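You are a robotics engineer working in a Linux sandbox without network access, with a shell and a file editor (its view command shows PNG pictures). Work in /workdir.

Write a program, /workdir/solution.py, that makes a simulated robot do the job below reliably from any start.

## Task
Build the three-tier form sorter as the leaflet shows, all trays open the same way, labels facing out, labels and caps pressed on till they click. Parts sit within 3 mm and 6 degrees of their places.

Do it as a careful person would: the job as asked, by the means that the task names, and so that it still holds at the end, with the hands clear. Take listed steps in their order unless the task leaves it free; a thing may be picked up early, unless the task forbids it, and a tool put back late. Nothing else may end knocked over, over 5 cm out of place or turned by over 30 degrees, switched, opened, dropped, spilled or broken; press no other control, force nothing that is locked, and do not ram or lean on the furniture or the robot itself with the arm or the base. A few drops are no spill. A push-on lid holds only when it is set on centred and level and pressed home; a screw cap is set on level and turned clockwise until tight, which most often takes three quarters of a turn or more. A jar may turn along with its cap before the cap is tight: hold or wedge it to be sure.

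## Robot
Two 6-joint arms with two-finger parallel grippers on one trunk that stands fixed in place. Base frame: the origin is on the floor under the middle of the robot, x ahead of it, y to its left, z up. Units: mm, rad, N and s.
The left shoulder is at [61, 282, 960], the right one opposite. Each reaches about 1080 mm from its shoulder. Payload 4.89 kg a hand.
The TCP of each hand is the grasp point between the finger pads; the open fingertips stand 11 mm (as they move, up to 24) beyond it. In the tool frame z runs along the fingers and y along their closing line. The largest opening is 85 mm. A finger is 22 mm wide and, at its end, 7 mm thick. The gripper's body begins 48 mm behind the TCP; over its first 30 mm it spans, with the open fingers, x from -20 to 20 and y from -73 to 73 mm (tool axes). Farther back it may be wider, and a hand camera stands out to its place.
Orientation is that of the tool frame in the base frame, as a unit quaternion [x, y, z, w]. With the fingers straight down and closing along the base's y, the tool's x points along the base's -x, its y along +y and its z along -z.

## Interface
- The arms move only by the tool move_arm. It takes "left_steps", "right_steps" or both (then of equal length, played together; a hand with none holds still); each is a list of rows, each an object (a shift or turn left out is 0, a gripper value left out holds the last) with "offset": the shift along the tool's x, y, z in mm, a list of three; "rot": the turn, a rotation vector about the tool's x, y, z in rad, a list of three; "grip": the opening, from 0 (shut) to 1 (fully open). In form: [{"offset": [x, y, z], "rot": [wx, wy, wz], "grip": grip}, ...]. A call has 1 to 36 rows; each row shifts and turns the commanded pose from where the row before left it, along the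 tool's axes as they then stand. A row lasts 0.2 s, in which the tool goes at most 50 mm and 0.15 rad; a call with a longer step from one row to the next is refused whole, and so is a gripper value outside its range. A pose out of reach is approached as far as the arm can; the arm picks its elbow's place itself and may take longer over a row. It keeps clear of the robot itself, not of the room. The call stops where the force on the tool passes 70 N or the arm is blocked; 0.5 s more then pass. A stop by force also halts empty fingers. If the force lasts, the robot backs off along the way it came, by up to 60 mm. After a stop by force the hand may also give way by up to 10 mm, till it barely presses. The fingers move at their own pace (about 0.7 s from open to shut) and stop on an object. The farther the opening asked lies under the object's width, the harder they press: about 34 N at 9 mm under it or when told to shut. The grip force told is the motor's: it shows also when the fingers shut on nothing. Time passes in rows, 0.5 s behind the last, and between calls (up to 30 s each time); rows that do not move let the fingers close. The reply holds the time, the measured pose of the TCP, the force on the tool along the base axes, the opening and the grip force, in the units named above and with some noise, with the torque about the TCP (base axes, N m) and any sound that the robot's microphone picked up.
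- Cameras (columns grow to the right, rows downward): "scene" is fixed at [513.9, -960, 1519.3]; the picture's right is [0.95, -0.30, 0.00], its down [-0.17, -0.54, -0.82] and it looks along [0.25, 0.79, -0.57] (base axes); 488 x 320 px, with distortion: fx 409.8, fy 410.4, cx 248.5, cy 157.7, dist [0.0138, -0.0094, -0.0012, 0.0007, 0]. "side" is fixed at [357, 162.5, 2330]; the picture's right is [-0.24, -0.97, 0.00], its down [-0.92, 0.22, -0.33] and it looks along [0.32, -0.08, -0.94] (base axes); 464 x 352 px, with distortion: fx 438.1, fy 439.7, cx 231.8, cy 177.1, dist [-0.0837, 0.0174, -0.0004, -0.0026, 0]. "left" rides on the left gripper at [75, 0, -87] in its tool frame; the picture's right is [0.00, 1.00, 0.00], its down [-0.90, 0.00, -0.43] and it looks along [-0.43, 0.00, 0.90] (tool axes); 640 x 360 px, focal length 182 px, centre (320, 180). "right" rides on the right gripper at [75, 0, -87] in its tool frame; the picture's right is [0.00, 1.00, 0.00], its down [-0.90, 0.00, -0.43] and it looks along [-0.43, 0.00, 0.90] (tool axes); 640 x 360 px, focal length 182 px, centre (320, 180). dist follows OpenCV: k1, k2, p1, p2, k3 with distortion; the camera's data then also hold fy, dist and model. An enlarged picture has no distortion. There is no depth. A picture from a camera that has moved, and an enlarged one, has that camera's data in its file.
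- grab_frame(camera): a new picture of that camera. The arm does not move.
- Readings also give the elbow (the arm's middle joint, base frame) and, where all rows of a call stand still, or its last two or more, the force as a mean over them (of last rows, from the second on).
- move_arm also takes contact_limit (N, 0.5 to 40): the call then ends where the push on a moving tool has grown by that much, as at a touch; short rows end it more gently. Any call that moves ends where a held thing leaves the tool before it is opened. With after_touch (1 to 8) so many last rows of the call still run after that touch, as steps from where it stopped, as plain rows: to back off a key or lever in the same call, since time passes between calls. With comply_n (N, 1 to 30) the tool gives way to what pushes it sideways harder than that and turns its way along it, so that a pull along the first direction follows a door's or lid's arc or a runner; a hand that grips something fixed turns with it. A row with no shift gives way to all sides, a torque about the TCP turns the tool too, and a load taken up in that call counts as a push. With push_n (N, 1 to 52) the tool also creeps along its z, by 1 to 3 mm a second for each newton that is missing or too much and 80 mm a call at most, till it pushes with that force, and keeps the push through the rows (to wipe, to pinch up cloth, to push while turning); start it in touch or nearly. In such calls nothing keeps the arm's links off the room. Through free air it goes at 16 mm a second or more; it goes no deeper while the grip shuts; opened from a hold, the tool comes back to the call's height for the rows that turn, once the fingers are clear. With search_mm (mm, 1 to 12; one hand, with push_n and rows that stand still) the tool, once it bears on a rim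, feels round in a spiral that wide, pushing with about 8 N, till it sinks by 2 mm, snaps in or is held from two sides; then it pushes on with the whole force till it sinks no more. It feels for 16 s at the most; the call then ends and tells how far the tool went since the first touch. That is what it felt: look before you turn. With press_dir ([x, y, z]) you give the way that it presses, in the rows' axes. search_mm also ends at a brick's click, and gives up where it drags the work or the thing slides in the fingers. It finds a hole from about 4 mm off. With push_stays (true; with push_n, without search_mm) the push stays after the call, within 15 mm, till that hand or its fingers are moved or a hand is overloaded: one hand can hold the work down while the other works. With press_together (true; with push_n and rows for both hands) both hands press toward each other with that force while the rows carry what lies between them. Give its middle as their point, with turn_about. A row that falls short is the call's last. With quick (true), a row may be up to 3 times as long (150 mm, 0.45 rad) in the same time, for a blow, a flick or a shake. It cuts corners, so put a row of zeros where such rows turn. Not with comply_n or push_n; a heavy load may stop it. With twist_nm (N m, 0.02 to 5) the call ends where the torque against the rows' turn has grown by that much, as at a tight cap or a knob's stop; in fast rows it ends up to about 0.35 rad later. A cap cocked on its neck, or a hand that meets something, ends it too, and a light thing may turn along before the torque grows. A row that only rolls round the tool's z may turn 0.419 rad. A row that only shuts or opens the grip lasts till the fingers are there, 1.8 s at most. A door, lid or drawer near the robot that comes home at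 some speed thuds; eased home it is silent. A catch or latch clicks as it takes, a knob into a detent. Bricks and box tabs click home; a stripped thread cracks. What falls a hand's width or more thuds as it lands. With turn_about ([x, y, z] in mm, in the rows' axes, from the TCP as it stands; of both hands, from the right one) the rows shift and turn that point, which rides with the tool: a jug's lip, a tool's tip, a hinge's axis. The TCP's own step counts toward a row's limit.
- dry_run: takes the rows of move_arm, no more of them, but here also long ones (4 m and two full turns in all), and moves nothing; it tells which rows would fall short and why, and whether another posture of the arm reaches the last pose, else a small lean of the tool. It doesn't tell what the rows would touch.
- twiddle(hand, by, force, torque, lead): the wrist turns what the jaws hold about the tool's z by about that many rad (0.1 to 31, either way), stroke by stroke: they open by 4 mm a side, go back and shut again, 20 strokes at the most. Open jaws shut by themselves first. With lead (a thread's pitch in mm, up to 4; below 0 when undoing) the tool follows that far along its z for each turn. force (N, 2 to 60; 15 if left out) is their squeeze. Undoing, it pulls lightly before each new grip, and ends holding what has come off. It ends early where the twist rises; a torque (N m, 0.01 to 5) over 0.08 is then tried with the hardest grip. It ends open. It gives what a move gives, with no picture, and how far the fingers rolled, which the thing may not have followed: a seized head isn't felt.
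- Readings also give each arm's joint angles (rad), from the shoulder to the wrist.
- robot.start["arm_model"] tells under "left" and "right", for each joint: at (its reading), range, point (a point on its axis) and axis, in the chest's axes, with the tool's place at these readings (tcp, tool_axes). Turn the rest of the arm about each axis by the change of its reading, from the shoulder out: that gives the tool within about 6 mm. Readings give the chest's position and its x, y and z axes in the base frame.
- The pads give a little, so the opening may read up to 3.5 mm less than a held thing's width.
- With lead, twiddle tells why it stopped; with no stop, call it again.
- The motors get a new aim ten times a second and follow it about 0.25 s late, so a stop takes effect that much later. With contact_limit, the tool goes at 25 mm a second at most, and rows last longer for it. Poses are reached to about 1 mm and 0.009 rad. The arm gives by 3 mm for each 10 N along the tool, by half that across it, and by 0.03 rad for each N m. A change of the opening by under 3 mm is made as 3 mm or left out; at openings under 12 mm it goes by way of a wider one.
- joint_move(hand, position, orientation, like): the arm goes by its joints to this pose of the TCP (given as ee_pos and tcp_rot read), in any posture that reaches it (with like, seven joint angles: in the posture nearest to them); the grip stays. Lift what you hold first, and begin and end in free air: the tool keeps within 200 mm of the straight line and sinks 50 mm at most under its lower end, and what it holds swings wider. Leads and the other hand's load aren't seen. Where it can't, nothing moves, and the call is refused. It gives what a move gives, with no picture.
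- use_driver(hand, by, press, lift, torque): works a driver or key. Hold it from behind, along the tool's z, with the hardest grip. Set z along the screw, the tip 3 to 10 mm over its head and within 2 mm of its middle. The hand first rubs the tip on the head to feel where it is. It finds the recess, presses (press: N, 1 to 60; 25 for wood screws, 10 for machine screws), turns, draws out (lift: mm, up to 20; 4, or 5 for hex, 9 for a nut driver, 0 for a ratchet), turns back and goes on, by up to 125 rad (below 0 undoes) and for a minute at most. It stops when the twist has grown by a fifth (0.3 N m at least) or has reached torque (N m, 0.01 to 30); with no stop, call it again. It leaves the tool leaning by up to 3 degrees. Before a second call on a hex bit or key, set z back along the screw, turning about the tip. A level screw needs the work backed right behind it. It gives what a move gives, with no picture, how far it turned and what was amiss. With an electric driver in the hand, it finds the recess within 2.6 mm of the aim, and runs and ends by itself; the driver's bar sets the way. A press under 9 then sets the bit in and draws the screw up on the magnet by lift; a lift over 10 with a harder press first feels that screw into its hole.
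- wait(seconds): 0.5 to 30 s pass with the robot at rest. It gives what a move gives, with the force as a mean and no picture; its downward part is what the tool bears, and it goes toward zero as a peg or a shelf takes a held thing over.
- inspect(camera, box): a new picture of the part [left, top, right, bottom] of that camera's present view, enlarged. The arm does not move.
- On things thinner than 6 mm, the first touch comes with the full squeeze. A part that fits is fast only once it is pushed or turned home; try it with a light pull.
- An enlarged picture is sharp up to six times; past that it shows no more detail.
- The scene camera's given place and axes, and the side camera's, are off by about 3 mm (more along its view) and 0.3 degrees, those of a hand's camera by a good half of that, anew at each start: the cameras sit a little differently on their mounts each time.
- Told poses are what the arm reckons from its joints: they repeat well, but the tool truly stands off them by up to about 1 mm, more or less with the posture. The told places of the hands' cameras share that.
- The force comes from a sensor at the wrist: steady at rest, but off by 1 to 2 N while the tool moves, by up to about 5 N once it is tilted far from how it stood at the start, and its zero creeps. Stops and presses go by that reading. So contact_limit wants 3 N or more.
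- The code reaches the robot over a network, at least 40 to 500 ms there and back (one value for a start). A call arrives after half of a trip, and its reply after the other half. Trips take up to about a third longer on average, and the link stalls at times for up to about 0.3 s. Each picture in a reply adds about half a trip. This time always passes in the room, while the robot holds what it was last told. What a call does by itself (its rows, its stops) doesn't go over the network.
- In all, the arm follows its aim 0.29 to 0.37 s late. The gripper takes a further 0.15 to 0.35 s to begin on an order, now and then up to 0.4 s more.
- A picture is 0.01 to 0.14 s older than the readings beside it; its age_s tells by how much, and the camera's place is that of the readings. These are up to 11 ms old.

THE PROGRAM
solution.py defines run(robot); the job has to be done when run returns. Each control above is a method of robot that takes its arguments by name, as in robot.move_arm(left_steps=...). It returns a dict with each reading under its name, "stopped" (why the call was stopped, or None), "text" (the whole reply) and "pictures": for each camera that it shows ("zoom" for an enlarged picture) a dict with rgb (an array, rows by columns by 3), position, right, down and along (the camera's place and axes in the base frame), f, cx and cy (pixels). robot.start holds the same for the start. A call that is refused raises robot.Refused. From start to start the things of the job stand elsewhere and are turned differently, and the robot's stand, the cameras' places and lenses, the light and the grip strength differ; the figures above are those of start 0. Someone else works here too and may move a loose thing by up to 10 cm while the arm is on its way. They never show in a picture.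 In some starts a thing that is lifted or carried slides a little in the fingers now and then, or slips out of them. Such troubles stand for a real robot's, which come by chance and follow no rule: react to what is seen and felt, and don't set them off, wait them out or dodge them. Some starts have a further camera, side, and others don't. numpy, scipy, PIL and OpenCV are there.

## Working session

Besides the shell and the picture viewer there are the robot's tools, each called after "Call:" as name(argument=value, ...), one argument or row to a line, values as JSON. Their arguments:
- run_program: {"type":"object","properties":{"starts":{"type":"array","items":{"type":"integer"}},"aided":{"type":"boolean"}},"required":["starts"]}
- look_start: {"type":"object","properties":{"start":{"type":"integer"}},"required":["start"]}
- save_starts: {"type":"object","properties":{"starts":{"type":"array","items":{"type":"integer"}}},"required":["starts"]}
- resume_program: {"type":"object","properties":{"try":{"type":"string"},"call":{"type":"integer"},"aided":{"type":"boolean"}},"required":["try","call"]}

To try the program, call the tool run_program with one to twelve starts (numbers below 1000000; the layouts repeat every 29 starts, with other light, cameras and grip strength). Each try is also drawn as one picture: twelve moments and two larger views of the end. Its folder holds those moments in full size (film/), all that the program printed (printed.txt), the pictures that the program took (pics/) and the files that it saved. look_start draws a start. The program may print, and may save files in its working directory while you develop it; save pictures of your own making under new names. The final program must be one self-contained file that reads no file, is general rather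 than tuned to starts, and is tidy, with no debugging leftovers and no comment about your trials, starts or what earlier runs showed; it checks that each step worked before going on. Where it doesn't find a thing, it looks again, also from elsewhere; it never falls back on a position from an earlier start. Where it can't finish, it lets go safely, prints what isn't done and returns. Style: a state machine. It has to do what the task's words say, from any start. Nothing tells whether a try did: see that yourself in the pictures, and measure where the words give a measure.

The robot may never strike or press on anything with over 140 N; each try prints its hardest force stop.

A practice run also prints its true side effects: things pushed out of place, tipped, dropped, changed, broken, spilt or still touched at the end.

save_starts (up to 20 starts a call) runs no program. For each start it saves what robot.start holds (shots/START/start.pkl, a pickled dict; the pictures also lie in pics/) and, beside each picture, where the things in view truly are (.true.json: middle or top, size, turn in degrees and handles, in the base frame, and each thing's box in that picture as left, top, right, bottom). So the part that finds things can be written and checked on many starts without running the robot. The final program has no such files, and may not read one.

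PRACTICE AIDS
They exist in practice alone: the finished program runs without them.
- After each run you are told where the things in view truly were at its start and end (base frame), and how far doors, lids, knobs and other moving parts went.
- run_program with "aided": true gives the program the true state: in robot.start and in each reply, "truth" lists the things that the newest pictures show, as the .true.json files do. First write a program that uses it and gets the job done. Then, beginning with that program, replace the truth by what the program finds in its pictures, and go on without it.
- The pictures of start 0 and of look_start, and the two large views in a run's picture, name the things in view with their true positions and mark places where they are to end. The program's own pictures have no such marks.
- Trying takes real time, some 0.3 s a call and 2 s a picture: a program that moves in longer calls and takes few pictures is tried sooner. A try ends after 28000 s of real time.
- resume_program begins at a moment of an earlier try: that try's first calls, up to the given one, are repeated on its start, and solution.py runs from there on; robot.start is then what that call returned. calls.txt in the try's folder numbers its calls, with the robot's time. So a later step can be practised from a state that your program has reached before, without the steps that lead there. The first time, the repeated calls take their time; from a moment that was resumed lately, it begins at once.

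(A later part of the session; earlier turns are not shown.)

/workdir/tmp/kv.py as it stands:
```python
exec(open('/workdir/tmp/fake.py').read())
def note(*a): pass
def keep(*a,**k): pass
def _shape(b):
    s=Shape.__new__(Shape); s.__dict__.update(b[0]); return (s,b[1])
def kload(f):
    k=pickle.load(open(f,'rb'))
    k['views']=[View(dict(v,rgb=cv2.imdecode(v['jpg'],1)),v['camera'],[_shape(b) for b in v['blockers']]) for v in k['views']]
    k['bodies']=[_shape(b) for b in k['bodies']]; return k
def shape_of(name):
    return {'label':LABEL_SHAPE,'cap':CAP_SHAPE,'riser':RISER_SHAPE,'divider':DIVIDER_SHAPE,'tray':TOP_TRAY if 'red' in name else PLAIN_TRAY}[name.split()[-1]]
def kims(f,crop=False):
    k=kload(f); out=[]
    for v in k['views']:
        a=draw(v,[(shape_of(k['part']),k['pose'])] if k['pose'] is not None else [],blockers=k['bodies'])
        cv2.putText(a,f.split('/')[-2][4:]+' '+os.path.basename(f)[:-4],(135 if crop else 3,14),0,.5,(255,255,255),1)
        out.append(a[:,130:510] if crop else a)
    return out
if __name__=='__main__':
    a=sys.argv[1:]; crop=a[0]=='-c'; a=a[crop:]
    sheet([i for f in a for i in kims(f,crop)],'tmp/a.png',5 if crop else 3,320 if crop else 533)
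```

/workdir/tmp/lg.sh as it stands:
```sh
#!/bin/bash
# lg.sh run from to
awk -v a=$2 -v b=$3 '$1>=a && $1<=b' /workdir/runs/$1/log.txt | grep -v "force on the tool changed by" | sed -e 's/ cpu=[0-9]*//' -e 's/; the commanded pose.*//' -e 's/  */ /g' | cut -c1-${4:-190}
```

View /workdir/tmp/a.png

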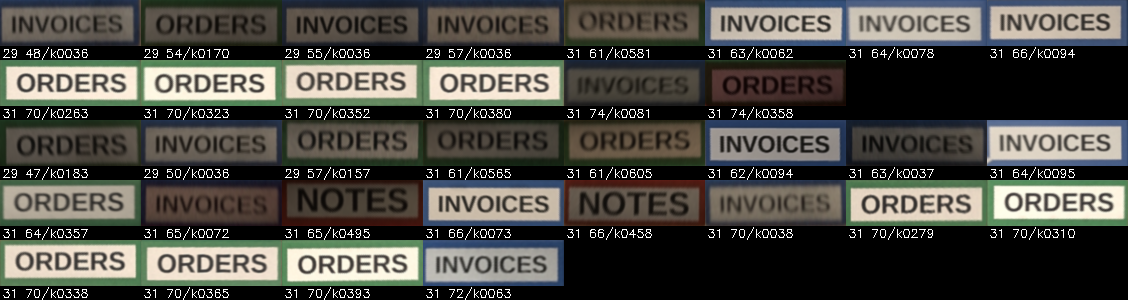

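```bash
cd /workdir && n=$(grep "INJECTED green tray" runs/031_start62/log.txt | awk '{print $1}'); tmp/lg.sh 031_start62 $((n-8)) $((n+130)) 150 | grep -v "at home\|sighting\|== choose"
```

```text
 192 refit green tray [2.1 -0.2 0.2] [-0.003 0.0 -0.0] 0.93 448 1.00
 195 gripped False [0.1 -0.6 -0.2] [-0.003 0.002 0.004] 3.50 [-0.2 0.2 0.0]
 196 == carry t=435
 198 INJECTED green tray [831.8 153.1 884.0]
 199 SETBACK injected drop 
 199 == recover t=443
 205 refit blue tray [-1.3 0.6 -0.2] [0.0 0.0 0.004] 0.60 733 1.00
 205 refit red tray [-0.1 0.3 -0.2] [-0.0 0.0 0.001] 0.76 1191 1.00
 205 shoved [0.4 2.0 -0.0] 0.71 0.73 435
 205 shoved [-1.0 0.9 -0.0] 0.79 0.79 493
 205 == search t=451
 217 facing 2.70
 217 recognised green tray <810.5 213.9 797.4 x[ 0.98 0.01 -0.22] z[0.21 0.31 0.93]> 2.68 0.87 False False
 217 plan green tray 0.83 0.06 0.89 0.65
 217 move green tray left 0.83 3.00 True <811.9 302.3 805.9 x[-0.98 -0.01 0.22] z[-0.21 -0.31 -0.93]> <847.3 73.1 816.0 x[1. 0.01 0. ] z[0. 0. 1.]>
 217 == fetch t=475
 219 refit green tray [1.0 0.4 0.1] [-0.002 -0.003 0.001] 0.88 424 1.00
 222 gripped False [0.6 0.0 0.4] [0.002 0.0 0.0] 3.50 [-0.4 -0.7 -0.1]
 223 == carry t=495
 225 in hand green tray [0.8 0.3 -1.0] [-0.011 -0.003 -0.004] 0.70 0.70 274
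 225 == line_up t=498
 229 refit blue tray [0.6 -0.6 0.1] [-0.001 -0.001 0.006] 0.90 263 1.00
 229 in hand green tray [0.7 0.4 -1.0] [-0.012 -0.005 -0.004] 0.71 0.71 274
 231 == insert t=506
 232 over [-0.4 -0.1 17.6] [-0.003 -0.0 -0.006] [-0.2 -0.3 -2.7]
 233 down True [0.3 0.1 -1.0] [-0.005 -0.0 -0.006] [-0.2 0.2 -3.2]
 235 == check t=512
 236 refit green tray [0.1 0.3 -0.3] [-0.004 0.001 0.002] 0.90 446 1.00
 236 == tick t=512
 236 == examine t=512
 242 recognised green label <877.5 559.3 751.3 x[-0. 0.18 0.98] z[-0.48 -0.87 0.16]> 2.50 0.33 False False
 242 plan green label 3.61 6.14 inf 2.12
 242 move green label left 3.61 57.60 False <870.6 549.6 769.8 x[-0.4 -0.82 -0.42] z[ 0.26 0.33 -0.9 ]> <730.1 300.2 757.8 x[0.84 0.54 0. ] z[0. 0. 1.
 242 == fetch t=524
 244 refit green label [-0.1 0.9 -0.6] [-0.004 0.001 0.016] 0.90 99 1.00
 247 gripped False [-0.4 0.6 -0.2] [0.004 0.0 -0.005] 57.90 [-1.3 0.7 -0.8]
 248 == carry t=548
 250 in hand green label [0.2 0.1 -1.3] [0.005 -0.007 -0.004] 0.94 0.94 97
 250 == set_down t=553
 252 laid True [0.1 -0.1 -1.3] [-0.006 0.002 0.001] [-2.3 -0.4 1.0]
 254 plan green label 1.54 0.07 1.61 1.47
 254 move green label left 1.54 57.60 True <727.6 298.6 776.9 x[-0.84 -0.54 -0. ] z[-0. 0. -1.]> <732.4 70.2 842.0 x[1. 0.02 0. ] z[0. 0. 1.]>
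 254 == fetch t=561
 256 refit green label [0.7 0.8 -0.2] [0.0 -0.0 0.009] 0.96 74 0.72
 259 gripped False [-0.8 -0.1 0.1] [0.001 0.005 0.003] 57.90 [-1.2 0.1 -0.7]
 260 == carry t=572
 262 in hand green label [0.5 0.0 0.1] [-0.002 0.008 0.002] 0.92 0.92 97
 262 == line_up t=576
 265 refit green tray [-0.2 0.3 0.3] [0.0 0.001 -0.0] 0.89 301 1.00
 265 in hand green label [0.5 -0.0 0.1] [-0.001 0.01 0.002] 0.91 0.91 97
 265 == insert t=578
 266 over [-0.3 0.1 13.0] [0.003 -0.002 -0.004] [-1.1 -0.5 0.0]
 267 down True [0.5 -0.2 0.6] [-0.005 0.002 0.004] [-0.3 -0.1 0.6]
 269 == check t=585
 270 refit green label [0.6 0.4 0.8] [-0.001 -0.027 0.004] 0.79 97 0.74
 270 == press t=585
 273 touch left True [0.3 -0.0 1.4] [-0.7 0.7 -0.6]
 274 reply {'heard': 'snap'}
 274 pushed 18 [0.6 -0.3 0.2] [-4.6 1.4 16.4] True None
 276 == tick t=596
 276 plan riser 0.97 0.17 1.14 0.84
 276 move rear left riser on the green tray left 0.97 14.00 True <716.0 450.4 803.2 x[-0.96 -0.09 0.26] z[-0.26 -0.02 -0.97]> <935.9 165.5 872.0 x[1. 
 276 == fetch t=596
 278 refit riser [0.9 1.1 0.0] [0.002 0.001 0.0] 0.80 108 1.00
 281 gripped False [-0.0 0.2 -0.3] [-0.004 0.001 0.0] 14.10 [-1.4 0.2 -0.1]
 282 == carry t=608
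 284 INJECTED riser [787.8 354.3 860.9]
 284 SETBACK injected drop 
 284 == recover t=612
 290 refit green tray [-0.4 -0.1 -0.4] [0.0 0.0 -0.0] 0.72 902 1.00
 290 refit red tray [-0.111 -0.092 -0.169] [0.0 0.0 0.0] 0.77 1086 1.00
 290 shoved [0.3 1.8 -0.1] 0.85 0.86 408
 290 shoved [-0.3 1.1 -0.1] 0.78 0.80 468
 290 == search t=621
 295 by edges 2.66 [792.3 373.5 755.6] 2.63 [792.4 373.5 756.2] 2.53 [797.2 373.3 756.3]
 301 recognised riser <792.1 373.4 755.0 x[-0. 0. -1.] z[-0.87 0.5 0. ]> 2.55 2.55 True False
 301 plan riser 3.89 1.08 4.97 1.95
 301 move rear left riser on the green tray left 3.89 14.00 True <802.7 367.4 776.2 x[ 0.75 -0.43 -0.5 ] z[-0.43 0.25 -0.87]> <935.4 165.4 872.0 x[1. 
 301 == fetch t=644
 303 refit riser [-0.8 -1.0 -0.0] [-0.0 -0.0 0.002] 0.77 119 1.00
 306 gripped False [0.5 0.0 0.3] [-0.004 -0.001 -0.005] 14.10 [-1.4 0.0 0.0]
 307 == carry t=664
 309 in hand riser [-0.2 0.4 -0.6] [0.002 -0.016 0.003] 0.77 0.77 108
 309 == line_up t=670
 312 refit green tray [-0.4 -1.6 -0.4] [-0.003 0.0 -0.002] 0.80 442 1.00
 312 in hand riser [-0.1 0.3 -0.4] [0.003 -0.005 0.003] 0.68 0.68 107
 312 == insert t=672
 313 over [0.6 0.5 16.4] [-0.004 -0.004 -0.002] [-1.1 -1.2 -2.5]
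 314 down False [0.0 0.5 -7.3] [0.001 0.002 0.007] [-0.3 0.6 -1.6]
 315 SETBACK the riser does not go in 
 315 == recover t=678
 316 == carry t=679
 318 in hand riser [-0.1 0.2 -0.4] [0.001 -0.004 0.002] 0.78 0.78 107
 318 == line_up t=681
 321 refit green tray [-0.8 -0.8 -0.4] [-0.003 0.0 -0.0] 0.77 445 1.00
 324 refit green tray [-0.5 -0.1 -0.9] [-0.0 -0.0 0.001] 0.81 315 1.00
 324 in hand riser [-0.1 0.1 -0.9] [0.0 -0.002 0.001] 0.65 0.65 339
 324 == insert t=688
 325 over [-0.2 -0.1 17.4] [-0.006 -0.003 0.006] [-1.3 0.1 -1.9]
 326 down False [0.8 0.4 -7.8] [-0.001 0.0 0.0] [0.4 0.5 -1.5]
 327 SETBACK the riser does not go in 
 327 == recover t=695
```

```bash
cd /workdir && tmp/lg.sh 031_start62 327 530 130 | grep -v "at home\|sighting\|== \|shoved\|over" | head -70; python3 tmp/kv.py runs/031_start62/k0324_hand.pkl runs/031_start62/k0324_refit.pkl runs/031_start62/k0321_refit.pkl; grep -n "^31[2-6]\b" runs/031_start62/calls.txt | cut -c1-600
```

```text
 327 SETBACK the riser does not go in 
 330 refit green tray [0.4 -1.3 -0.1] [-0.0 -0.0 -0.001] 0.75 553 1.00
 333 in hand riser [-0.1 0.3 -0.4] [0.001 -0.005 0.0] 0.82 0.82 107
 336 refit green tray [-1.2 0.1 -0.4] [-0.003 0.0 -0.001] 0.80 436 1.00
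 340 refit green tray [-0.0 2.7 -0.5] [0.0 -0.001 0.0] 0.71 458 1.00
 340 in hand riser [0.2 -0.1 -0.8] [0.0 -0.004 -0.0] 0.70 0.70 341
 342 down False [0.4 0.5 -7.1] [0.003 -0.007 -0.005] [0.6 1.1 -1.1]
 343 SETBACK the riser does not go in 
 348 in hand riser [-0.1 0.2 -0.4] [-0.001 -0.004 -0.003] 0.73 0.73 107
 351 refit green tray [-0.7 -2.2 -0.5] [-0.002 -0.001 -0.001] 0.77 411 1.00
 355 refit green tray [-0.3 -0.8 0.0] [0.002 -0.0 -0.004] 0.69 516 1.00
 355 in hand riser [0.2 -0.1 -1.4] [-0.001 -0.005 -0.002] 0.71 0.71 331
 357 down False [-0.2 0.2 -7.4] [-0.004 -0.004 0.002] [-0.4 -0.2 -1.5]
 358 SETBACK the riser does not go in 
 363 in hand riser [-0.1 0.4 -0.6] [-0.001 -0.019 -0.003] 0.79 0.79 109
 366 refit green tray [1.5 -0.8 0.4] [-0.0 0.002 0.026] 0.44 448 1.00
 370 refit green tray [1.1 2.9 -0.6] [-0.001 0.001 -0.033] 0.48 465 1.00
 370 in hand riser [0.3 -0.2 1.6] [0.004 -0.015 0.002] 0.52 0.59 343
 372 down False [0.2 0.2 -7.8] [-0.007 -0.002 -0.006] [-0.6 -0.9 -1.8]
 373 SETBACK the riser does not go in 
 378 in hand riser [-0.1 0.2 -0.6] [-0.001 -0.005 -0.004] 0.75 0.75 107
 381 refit green tray [0.4 -2.2 0.5] [-0.001 0.001 0.038] 0.48 413 1.00
 384 refit green tray [-1.0 0.2 -1.2] [-0.002 0.002 -0.013] 0.53 513 1.00
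 384 in hand riser [-2.8 2.4 1.5] [0.0 -0.005 0.001] 0.39 0.61 323
 386 down False [0.3 0.6 -7.9] [0.003 -0.0 -0.0] [-0.5 -0.1 -2.7]
 387 SETBACK the riser does not go in 
 390 laid True [-0.4 -0.4 -0.0] [-0.006 -0.007 0.002] [0.5 1.0 -0.7]
 400 recognised riser <730.4 324.2 755.0 x[ 0. 0. -1.] z[1. 0.07 0. ]> 2.53 2.53 True False
 400 plan riser 3.82 1.08 4.90 1.95
 400 move rear left riser on the green tray left 3.82 14.00 True <718.2 323.3 776.2 x[-0.86 -0.06 -0.5 ] z[ 0.5 0.03 -0.87]> <934.
 402 refit riser [-0.1 0.5 0.0] [0.0 -0.001 0.003] 0.59 119 1.00
 405 gripped False [0.1 -0.2 -0.6] [-0.006 -0.001 -0.003] 13.40 [1.0 0.5 -1.1]
 407 reply {'heard': 'thud'}
 408 INJECTED riser [896.0 185.7 902.4]
 408 SETBACK injected drop 
 414 refit green tray [1.4 4.7 0.0] [-0.0 0.0 -0.004] 0.46 1087 1.00
 416 facing 1.14
 416 refit red tray [-0.6 0.1 -0.1] [-0.0 -0.0 -0.001] 0.75 1166 1.00
 421 by edges 2.26 [970.3 178.0 749.0] 2.21 [885.8 193.8 746.9] 1.95 [885.7 194.1 751.5]
 427 recognised riser <970.3 178.1 747.0 x[ 0. -0. -1.] z[-0.9 0.43 -0. ]> 1.98 1.98 False False
 427 plan riser inf inf inf 1.23
 427 plan riser inf inf inf 1.23
 427 fishing riser
 427 drag left <967.7 187.7 776.9 x[-0.97 -0.26 0. ] z[ 0.16 -0.58 -0.8 ]> [0.4 0.9 0.0]
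 438 recognised riser <974.6 189.4 747.0 x[ 0. -0. -1.] z[-0.89 0.47 -0. ]> 2.06 2.06 False False
 438 plan riser inf inf inf 1.23
 438 plan riser inf inf inf 1.23
 438 fishing riser 6.00 6.81
 438 move rear left riser on the green tray left 6.00 14.00 False <955.6 206.5 765.4 x[ 0.48 -0.43 0.77] z[ 0.57 -0.51 -0.64]> Non
 440 refit riser [-0.2 -1.1 0.1] [-0.001 -0.001 0.007] 0.63 126 1.00
 443 gripped False [0.4 0.2 -0.2] [-0.001 -0.003 -0.004] 14.10 [-0.1 -0.4 -1.7]
 446 laid True [0.5 -0.0 -1.4] [-0.002 0.002 -0.004] [-1.0 -0.8 -0.3]
 454 recognised riser <729.1 300.1 755.0 x[ 0. 0. -1.] z[0.65 0.76 0. ]> 2.41 2.41 True False
 454 plan riser 3.83 1.07 4.90 1.95
 454 move rear left riser on the green tray left 3.83 14.00 True <721.2 290.8 776.2 x[-0.56 -0.66 -0.5 ] z[ 0.32 0.38 -0.87]> <926
 456 refit riser [-0.3 -0.2 -0.1] [0.0 -0.0 -0.004] 0.66 119 1.00
 459 gripped False [-0.5 -0.4 -0.6] [-0.004 -0.001 -0.002] 13.40 [-0.3 0.6 -1.4]
 463 in hand riser [0.2 -0.2 -0.0] [0.0 0.081 -0.001] 0.84 0.84 104
 466 refit green tray [6.5 -5.2 0.5] [-0.0 0.001 -0.001] 0.44 483 1.00
 469 refit green tray [3.7 -4.8 -0.8] [-0.001 0.001 -0.047] 0.38 306 1.00
 469 SETBACK the green tray is not where it was 
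 474 in hand riser [0.2 -0.3 -0.2] [-0.001 0.084 -0.002] 0.86 0.86 104
 477 refit green tray [4.3 -4.4 0.3] [-0.0 -0.0 0.009] 0.44 488 1.00
 481 refit green tray [3.9 -1.5 -0.0] [-0.001 0.0 -0.01] 0.40 545 1.00
 481 SETBACK the green tray is not where it was 
 484 refit green tray [4.1 -1.5 0.0] [-0.0 -0.0 -0.006] 0.53 540 1.00
 485 facing -0.12
 488 in hand riser [0.2 -0.3 -0.3] [0.0 0.084 -0.0] 0.89 0.89 104
 491 refit green tray [4.0 -5.6 0.5] [-0.001 0.0 0.01] 0.42 484 1.00
 494 refit green tray [4.5 -2.0 -0.6] [-0.001 0.0 -0.018] 0.40 521 1.00
312:312 672.8 s inspect
313:313 674.6 s move_arm
314:314 676.5 s move_arm
315:315 678.2 s move_arm
316:316 679.3 s move_arm
```

View /workdir/tmp/a.png

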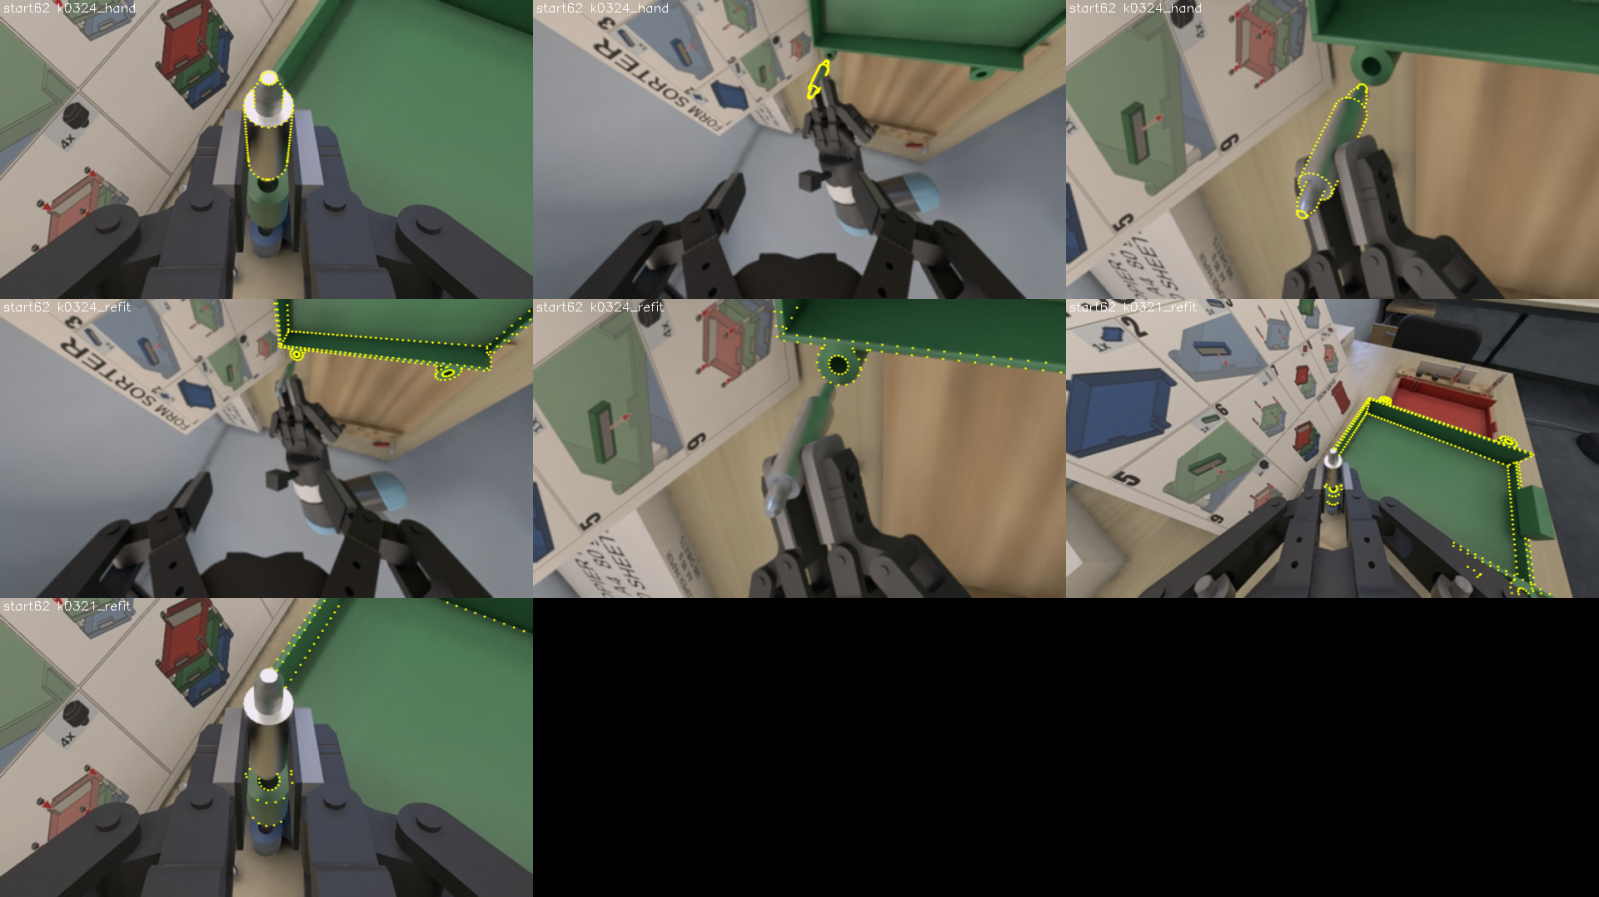

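```bash
cd /workdir && n=$(grep "INJECTED riser" runs/031_start72/log.txt | tail -1| awk '{print $1}'); tmp/lg.sh 031_start72 $n $((n+190)) 150 | grep -v "at home\|sighting\|== choose\|shoved\|refit .* tray" | head -70
```

```text
 277 INJECTED riser [731.9 -93.3 849.8]
 277 SETBACK injected drop 
 277 == recover t=625
 283 == search t=635
 288 by edges 1.20 [691.6 -177.9 758.2] 1.05 [701.1 -53.8 748.5] 0.88 [699.9 53.4 747.8]
 292 by edges 2.25 [725.7 -77.4 800.4] 1.66 [722.7 -59.2 778.1] 1.43 [723.7 -77.0 794.4]
 298 unrecognised riser [725.7 -77.4 800.4] 1.19
 302 by edges 1.27 [927.0 7.1 753.3] 1.25 [931.3 -10.3 746.5] 0.97 [723.1 1.5 755.1]
 306 by edges 1.28 [682.3 -10.9 756.6] 1.16 [744.6 -80.0 746.7] 1.09 [702.6 -121.4 748.4]
 310 by edges 1.25 [920.3 -200.3 764.4] 1.20 [919.0 -208.8 761.9] 1.15 [918.5 -227.2 763.8]
 316 by edges 1.39 [789.3 85.1 746.1] 1.13 [674.5 218.2 758.0] 1.12 [674.2 212.2 757.1]
 321 by edges 1.19 [755.8 -321.4 757.3] 1.12 [840.1 -327.8 764.2] 0.89 [687.9 -263.3 747.9]
 328 by edges 0.86 [935.1 -41.3 769.9] 0.74 [933.5 10.0 769.1] 0.72 [886.6 -72.7 753.3]
 332 by edges 1.74 [949.3 273.4 772.4] 1.71 [954.7 225.7 774.3] 1.36 [838.8 152.3 757.2]
 338 unrecognised riser [949.3 273.4 772.4] 0.77
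 338 recognised cap <946.7 276.5 749.0 x[ 0. 0. -1.] z[-0.71 -0.7 -0. ]> 2.57 0.55 True False
 344 unrecognised riser [954.7 225.7 774.3] 0.68
 349 by edges 1.13 [804.5 -407.9 780.4] 0.94 [892.9 -397.8 759.8] 0.81 [842.3 -325.7 760.8]
 353 by edges 0.96 [686.5 -463.5 751.0] 0.85 [868.5 -589.1 749.7] 0.80 [613.6 -602.8 752.2]
 359 by edges 1.41 [723.5 449.9 764.8] 1.20 [749.3 321.0 755.4] 1.06 [720.1 424.7 781.5]
 365 by edges 1.13 [861.3 -443.3 764.0] 0.92 [878.5 -598.8 769.5] 0.91 [883.9 -411.1 769.0]
 371 by edges 1.27 [838.0 322.8 762.8] 1.20 [836.5 322.5 761.7] 1.05 [900.4 266.6 758.6]
 375 by edges 1.56 [730.7 455.2 765.3] 1.49 [728.7 452.6 754.2] 1.37 [651.3 467.9 760.0]
 379 by edges 0.89 [865.6 405.0 760.6] 0.88 [873.7 405.1 761.5] 0.72 [904.1 549.0 746.4]
 379 plan riser 0.80 0.06 0.86 0.74
 379 move front right riser on the blue tray right 0.80 14.00 True <773.1 -380.3 799.3 x[-0.45 0.89 0. ] z[-0. 0. -1.]> <730.8 -94.3 796.0 x[1. 0.03 0
 379 == fetch t=866
 383 refit riser [0.2 -0.3 0.0] [-0.0 -0.0 0.0] 0.74 104 1.00
 386 gripped False [0.0 0.4 -0.1] [0.002 -0.0 -0.006] 13.50 [1.2 -1.3 0.9]
 387 == carry t=891
 389 in hand riser [-0.3 0.3 -0.0] [0.001 0.005 0.0] 0.77 0.77 88
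 389 == line_up t=896
 392 in hand riser [-0.4 0.3 -0.0] [0.0 0.003 0.0] 0.73 0.73 88
 392 == insert t=898
 393 over [-1.0 0.1 17.1] [0.003 -0.001 0.004] [0.4 -1.9 0.5]
 394 down True [-0.4 -0.1 14.2] [0.003 -0.001 0.004] [1.3 -0.9 1.0]
 395 reply {'stopped': 'stopped in row 3 (right hand): it sank and bears again, or is held from two sides
 395 searched [2.1 -4.3 -0.0] [0.6 -0.1 0.7]
 397 == check t=911
 398 refit riser [1.7 -1.1 1.1] [-0.026 -0.012 -0.001] 0.24 106 1.00
 398 SETBACK the riser is not seen in its seat 
 398 == recover t=911
 402 == examine t=918
 409 recognised riser <779.2 -90.2 747.0 x[ 0. -0. -1.] z[-0.92 0.39 -0. ]> 1.88 0.04 True True
 411 recognised riser <779.2 -90.1 747.0 x[ 0. -0. -1.] z[ 0.92 -0.4 0. ]> 1.91 1.91 True False
 411 plan riser inf 0.38 inf 1.23
 411 plan riser inf 0.38 inf 1.23
 411 fishing riser
 411 == drag t=941
 411 drag right <779.2 -90.1 778.2 x[0. 1. 0.] z[ 0. 0. -1.]> [0.7 -0.7 0.0]
 417 == examine t=983
 423 recognised riser <795.7 -106.7 747.0 x[ 0. -0. -1.] z[ 0.92 -0.39 0. ]> 2.32 2.32 True False
 423 plan riser inf 0.38 inf 1.23
 423 plan riser inf 0.38 inf 1.23
 423 fishing riser 8.18
 423 move front right riser on the blue tray right 8.18 14.00 False <794.8 -105.5 771.9 x[ 0.6 -0.76 0.26] z[ 0.16 -0.2 -0.97]> None
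 423 == fetch t=994
 425 refit riser [0.055 -0.032 -0.114] [-0.0 -0.001 -0.006] 0.73 127 1.00
 428 gripped False [0.6 -0.3 0.3] [0.0 -0.001 -0.001] 0.00 [-1.0 0.1 14.6]
 431 SETBACK the riser was not gripped as meant 
 431 == recover t=1041
 435 == examine t=1049
 442 recognised riser <798.0 -100.3 747.0 x[ 0. -0. -1.] z[-0.72 0.7 -0. ]> 2.30 2.30 True False
 442 plan riser 3.42 2.80 6.22 2.15
 442 move front right riser on the blue tray right 3.42 14.00 True <804.9 -107.1 769.7 x[ 0.69 -0.67 -0.26] z[-0.19 0.18 -0.97]> <725.1 -81.9 796.0 x[
 442 == fetch t=1064
 444 refit riser [0.1 -0.3 -0.0] [-0.0 -0.0 0.0] 0.79 125 1.00
 447 gripped False [-0.2 0.3 0.1] [-0.001 0.006 -0.004] 13.50 [0.6 -1.4 0.6]
 448 == carry t=1076
 451 in hand riser [-0.1 -0.1 -0.4] [0.001 0.004 0.004] 0.70 0.70 116
```

```bash
cd /workdir && grep "refit blue tray" runs/031_start72/log.txt | awk '$1>260 && $1<460' | cut -c1-120; python3 tmp/kv.py runs/031_start72/k0298_examine.pkl runs/031_start72/k0288_search.pkl runs/031_start72/k0292_search.pkl runs/031_start72/k0392_hand.pkl runs/031_start72/k0398_refit.pkl
```

```text
 262 refit blue tray [-0.7 0.3 0.5] [-0.002 0.001 0.003] 0.70 486 1.00
 283 refit blue tray [-0.0 -0.5 -0.3] [-0.0 0.0 -0.0] 0.65 799 1.00
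 392 refit blue tray [0.6 1.1 -0.2] [0.001 -0.001 -0.004] 0.68 220 1.00
 402 refit blue tray [-2.0 5.2 -0.2] [0.0 0.0 -0.024] 0.64 827 1.00
 435 refit blue tray [0.2 1.6 -0.2] [-0.0 0.0 -0.022] 0.68 799 1.00
 454 refit blue tray [0.1 0.7 -0.2] [0.002 0.0 -0.003] 0.81 502 1.00
```

View /workdir/tmp/a.png

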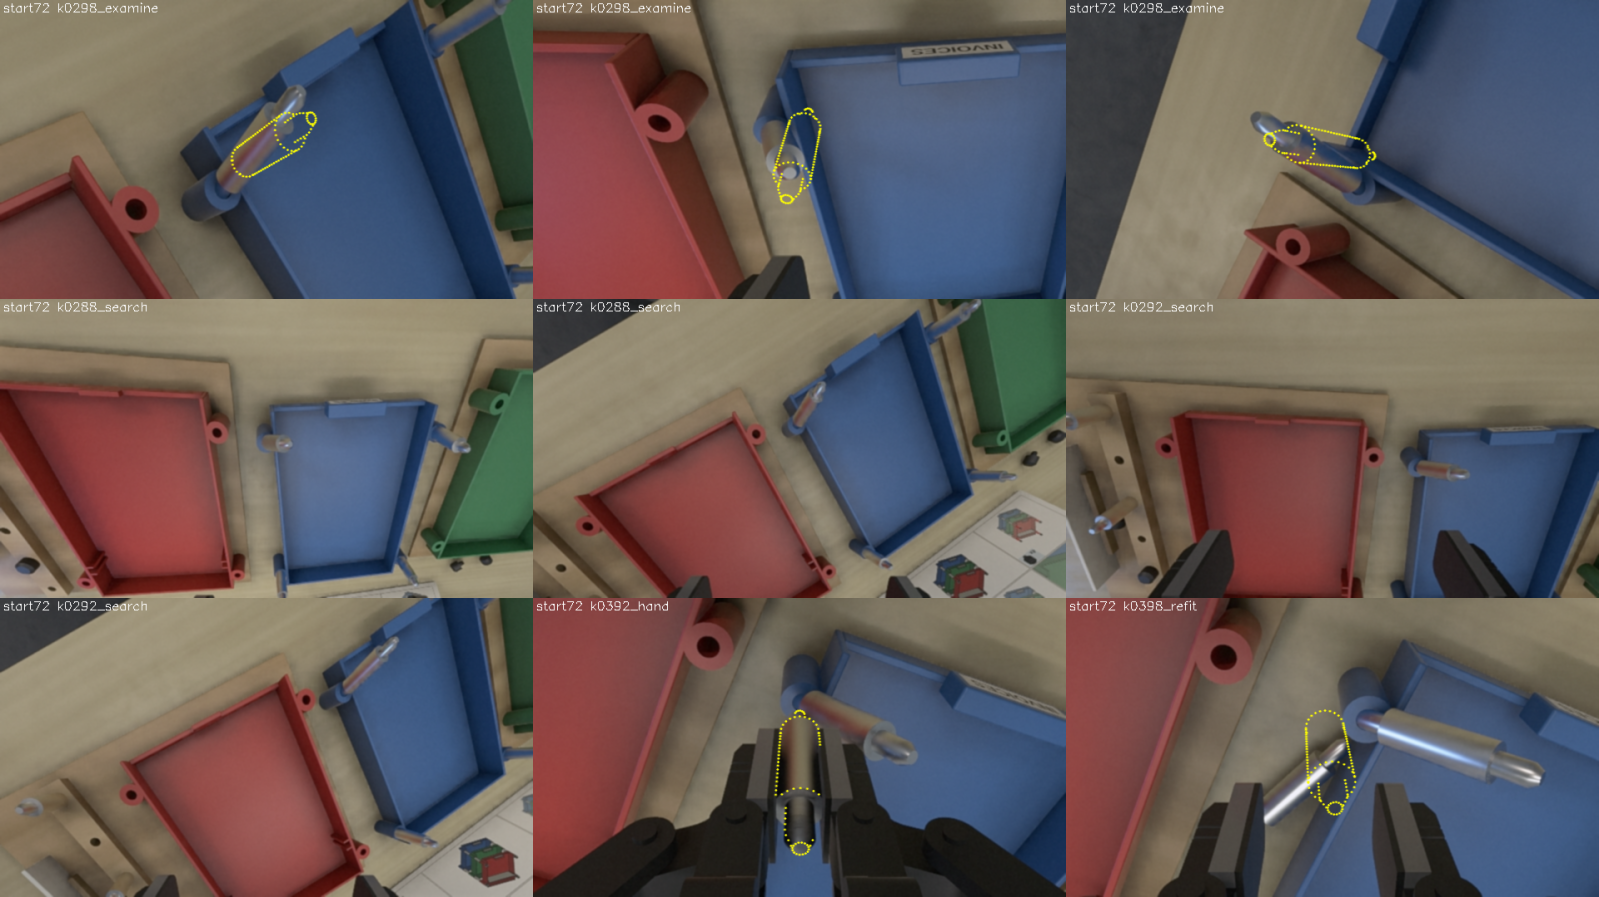

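```bash
cd /workdir && n=$(grep "INJECTED divider" runs/031_start69/log.txt | tail -1| awk '{print $1}'); tmp/lg.sh 031_start69 $n 1200 150 | grep -v "at home\|sighting\|== \|shoved\|refit .* tray\|by edges\|plan div" | cut -c1-175 | head -64
```

```text
 387 INJECTED divider [777.1 -279.7 901.7]
 387 SETBACK injected drop 
 398 move divider right 2.08 4.00 True <748.2 -314.3 789.8 x[-0.76 -0.06 -0.64] z[ 0.64 0.06 -0.77]> <876.0 133.0 915.0 x[1. 0.06 0. ] z[0. 0. 1.]>
 400 refit divider [-0.9 0.0 -0.0] [0.001 -0.0 -0.031] 0.26 111 1.00
 400 SETBACK the divider is not where it was 
 411 unrecognised divider [808.5 -308.7 767.2] 1.07
 415 move divider right 2.85 4.00 True <774.6 -314.2 787.3 x[-0.64 -0.05 -0.77] z[ 0.76 0.08 -0.64]> <874.9 133.4 915.0 x[1. 0.06 0. ] z[0. 0. 1.]>
 417 refit divider [-0.2 1.4 0.0] [0.0 0.0 -0.004] 0.34 107 1.00
 417 SETBACK the divider is not where it was 
 428 unrecognised divider [812.0 -310.6 766.8] 1.48
 438 unrecognised divider [757.9 -317.0 782.6] 1.19
 452 unrecognised divider [769.7 -355.5 796.6] 1.50
 460 move divider left 3.26 4.00 True <726.1 -302.3 794.7 x[0.86 0.06 0.5 ] z[ 0.5 0.04 -0.87]> <875.8 133.4 915.0 x[1. 0.06 0. ] z[0. 0. 1.]>
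 465 refit divider [1.1 -6.4 0.0] [-0.001 -0.0 0.058] 0.40 116 1.00
 465 SETBACK the divider is not where it was 
 476 unrecognised divider [784.2 -298.0 770.5] 1.44
 488 move divider left 2.97 4.00 True <741.9 -301.9 792.9 x[0.76 0.05 0.64] z[ 0.64 0.05 -0.77]> <876.1 133.3 915.0 x[1. 0.07 0. ] z[0. 0. 1.]>
 490 SETBACK the left arm finds no free way 
 494 move divider right 1.79 4.00 True <741.9 -301.9 792.9 x[-0.76 -0.05 -0.64] z[ 0.64 0.05 -0.77]> <874.7 133.4 915.0 x[1. 0.06 0. ] z[0. 0. 1.]>
 498 refit divider [-0.6 -3.5 -0.0] [-0.001 -0.0 0.078] 0.28 128 1.00
 498 SETBACK the divider is not where it was 
 509 recognised divider <766.8 -289.7 757.7 x[ 0.03 -0.4 -0.92] z[ 0.07 -0.92 0.4 ]> 1.52 0.43 False False
 509 fishing divider
 509 drag right <766.8 -288.6 784.6 x[-1. 0. 0.] z[ 0. 0.2 -0.98]> [-1.0 0.0 0.0]
 521 unrecognised divider [766.8 -289.7 757.7] 1.33
 590 recognised divider <877.8 747.7 724.0 x[ 0.05 -0.84 -0.54] z[ 0.19 0.54 -0.82]> 2.23 0.01 False True
 592 fishing divider
 592 SETBACK no way is found to take the divider 
 687 unrecognised divider [784.4 -341.5 780.5] 1.23
 693 unrecognised divider [762.1 -294.9 758.3] 1.28
 699 unrecognised divider [751.8 -470.5 760.8] 0.92
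 728 unrecognised divider [899.7 151.1 924.6] 1.31
 747 unrecognised divider [828.0 232.3 762.1] 1.22
 757 unrecognised divider [727.0 534.3 767.1] 0.99
 757 recognised red label <754.6 568.9 757.8 x[-0.01 1. -0. ] z[-0. 0. 1.]> 2.61 2.61 True False
 767 unrecognised divider [1037.7 354.9 762.2] 1.25
 777 unrecognised divider [714.9 603.7 794.8] 1.14
 783 unrecognised divider [751.0 595.5 744.7] 1.05
 793 unrecognised divider [794.5 541.5 768.7] 1.02
 802 unrecognised divider [803.5 599.8 756.9] 0.97
 814 unrecognised divider [798.9 -274.3 792.2] 1.39
 820 unrecognised divider [856.0 -264.3 758.0] 0.80
 826 unrecognised divider [768.4 -293.9 763.9] 1.27
 842 recognised divider <766.8 -289.4 757.8 x[ 0.03 -0.39 -0.92] z[-0.07 0.92 -0.39]> 1.57 0.49 False False
 842 fishing divider
 842 drag right <766.8 -288.4 784.7 x[-1. 0. 0.] z[ 0. 0.2 -0.98]> [-1.0 0.0 0.0]
 853 unrecognised divider [766.8 -289.4 757.8] 1.31
 863 unrecognised divider [806.6 -273.7 792.6] 1.43
 869 unrecognised divider [767.4 -292.6 761.0] 1.48
 875 unrecognised divider [839.7 -267.9 773.0] 1.20
 886 unrecognised divider [816.7 -231.9 767.9] 0.81
 892 unrecognised divider [592.6 -210.9 757.2] 1.24
 902 unrecognised divider [776.1 -320.1 766.1] 1.26
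 908 unrecognised divider [762.7 -324.4 789.7] 1.21
 918 unrecognised divider [772.5 -258.1 768.1] 1.33
 924 unrecognised divider [840.8 -231.5 773.3] 0.83
 934 unrecognised divider [863.2 -329.6 759.9] 1.13
 940 unrecognised divider [810.2 -334.5 763.3] 1.14
 946 unrecognised divider [1017.2 -446.8 769.9] 0.70
 961 recognised divider <991.4 16.3 780.0 x[0.87 0.16 0.48] z[-0.45 -0.18 0.88]> 1.56 0.53 False False
 961 move divider right 1.76 4.00 True <994.8 -46.6 794.6 x[-0.46 0.63 0.63] z[ 0.2 0.76 -0.62]> <876.0 133.1 915.0 x[1. 0.06 0. ] z[0. 0. 1.]>
 966 refit divider [-0.5 0.0 -0.0] [0.0 -0.0 0.0] 0.79 95 1.00
 969 gripped False [0.2 0.2 0.5] [0.002 0.005 -0.004] 0.00 [-0.3 0.4 -0.1]
 971 SETBACK the divider was not gripped as meant 
```

```bash
cd /workdir && grep "at home div" runs/031_start69/log.txt | awk '$(NF-1)>.5' | head -12; tmp/lg.sh 031_start69 971 1200 120 | grep recognised | head; python3 tmp/kv.py runs/031_start69/k0509_examine.pkl runs/031_start69/k0521_examine.pkl runs/031_start69/k0961_examine.pkl runs/031_start69/k0398_search.pkl
```

```text
 398 at home divider [0.5 -4.9 -0.7] 0.56 193
 415 at home divider [4.0 -6.8 -1.1] 0.58 192
 456 at home divider [4.2 -0.6 -0.2] 0.51 186
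 460 at home divider [-23.8 5.8 2.6] 0.60 227
 488 at home divider [-5.7 6.4 2.4] 0.62 197
 529 at home divider [-2.3 -3.6 0.4] 0.52 295
 602 at home divider [13.7 -5.2 -0.7] 0.54 192
 622 at home divider [5.7 -12.3 3.7] 0.63 92
 857 at home divider [-14.9 -3.3 -0.5] 0.54 189
 954 at home divider [-0.1 -5.2 -0.1] 0.54 39
1103 at home divider [-11.8 4.3 -0.8] 0.59 53
1109 at home divider [-0.3 -7.7 -1.0] 0.61 17
 982 unrecognised divider [990.9 16.3 780.0] 1.34
 999 unrecognised divider [1096.4 -185.3 784.0] 1.45
1005 recognised divider <1009.4 -14.5 760.7 x[0.91 0.16 0.39] z[-0.38 -0.11 0.92]> 1.83 0.63 False False
1024 unrecognised divider [1009.4 -14.2 760.6] 1.32
1037 unrecognised divider [999.7 17.0 797.2] 1.04
1047 unrecognised divider [1013.8 -21.4 764.6] 1.24
1053 recognised divider <1002.8 -17.0 758.4 x[-0.73 -0.13 -0.67] z[-0.66 -0.12 0.74]> 1.74 0.15 False False
1074 recognised divider <1003.5 -6.2 760.1 x[0.81 0.15 0.56] z[-0.56 -0.1 0.83]> 1.53 0.48 False False
1093 unrecognised divider [1003.4 -5.8 760.1] 1.46
1103 unrecognised divider [931.2 -53.4 761.3] 0.87
```

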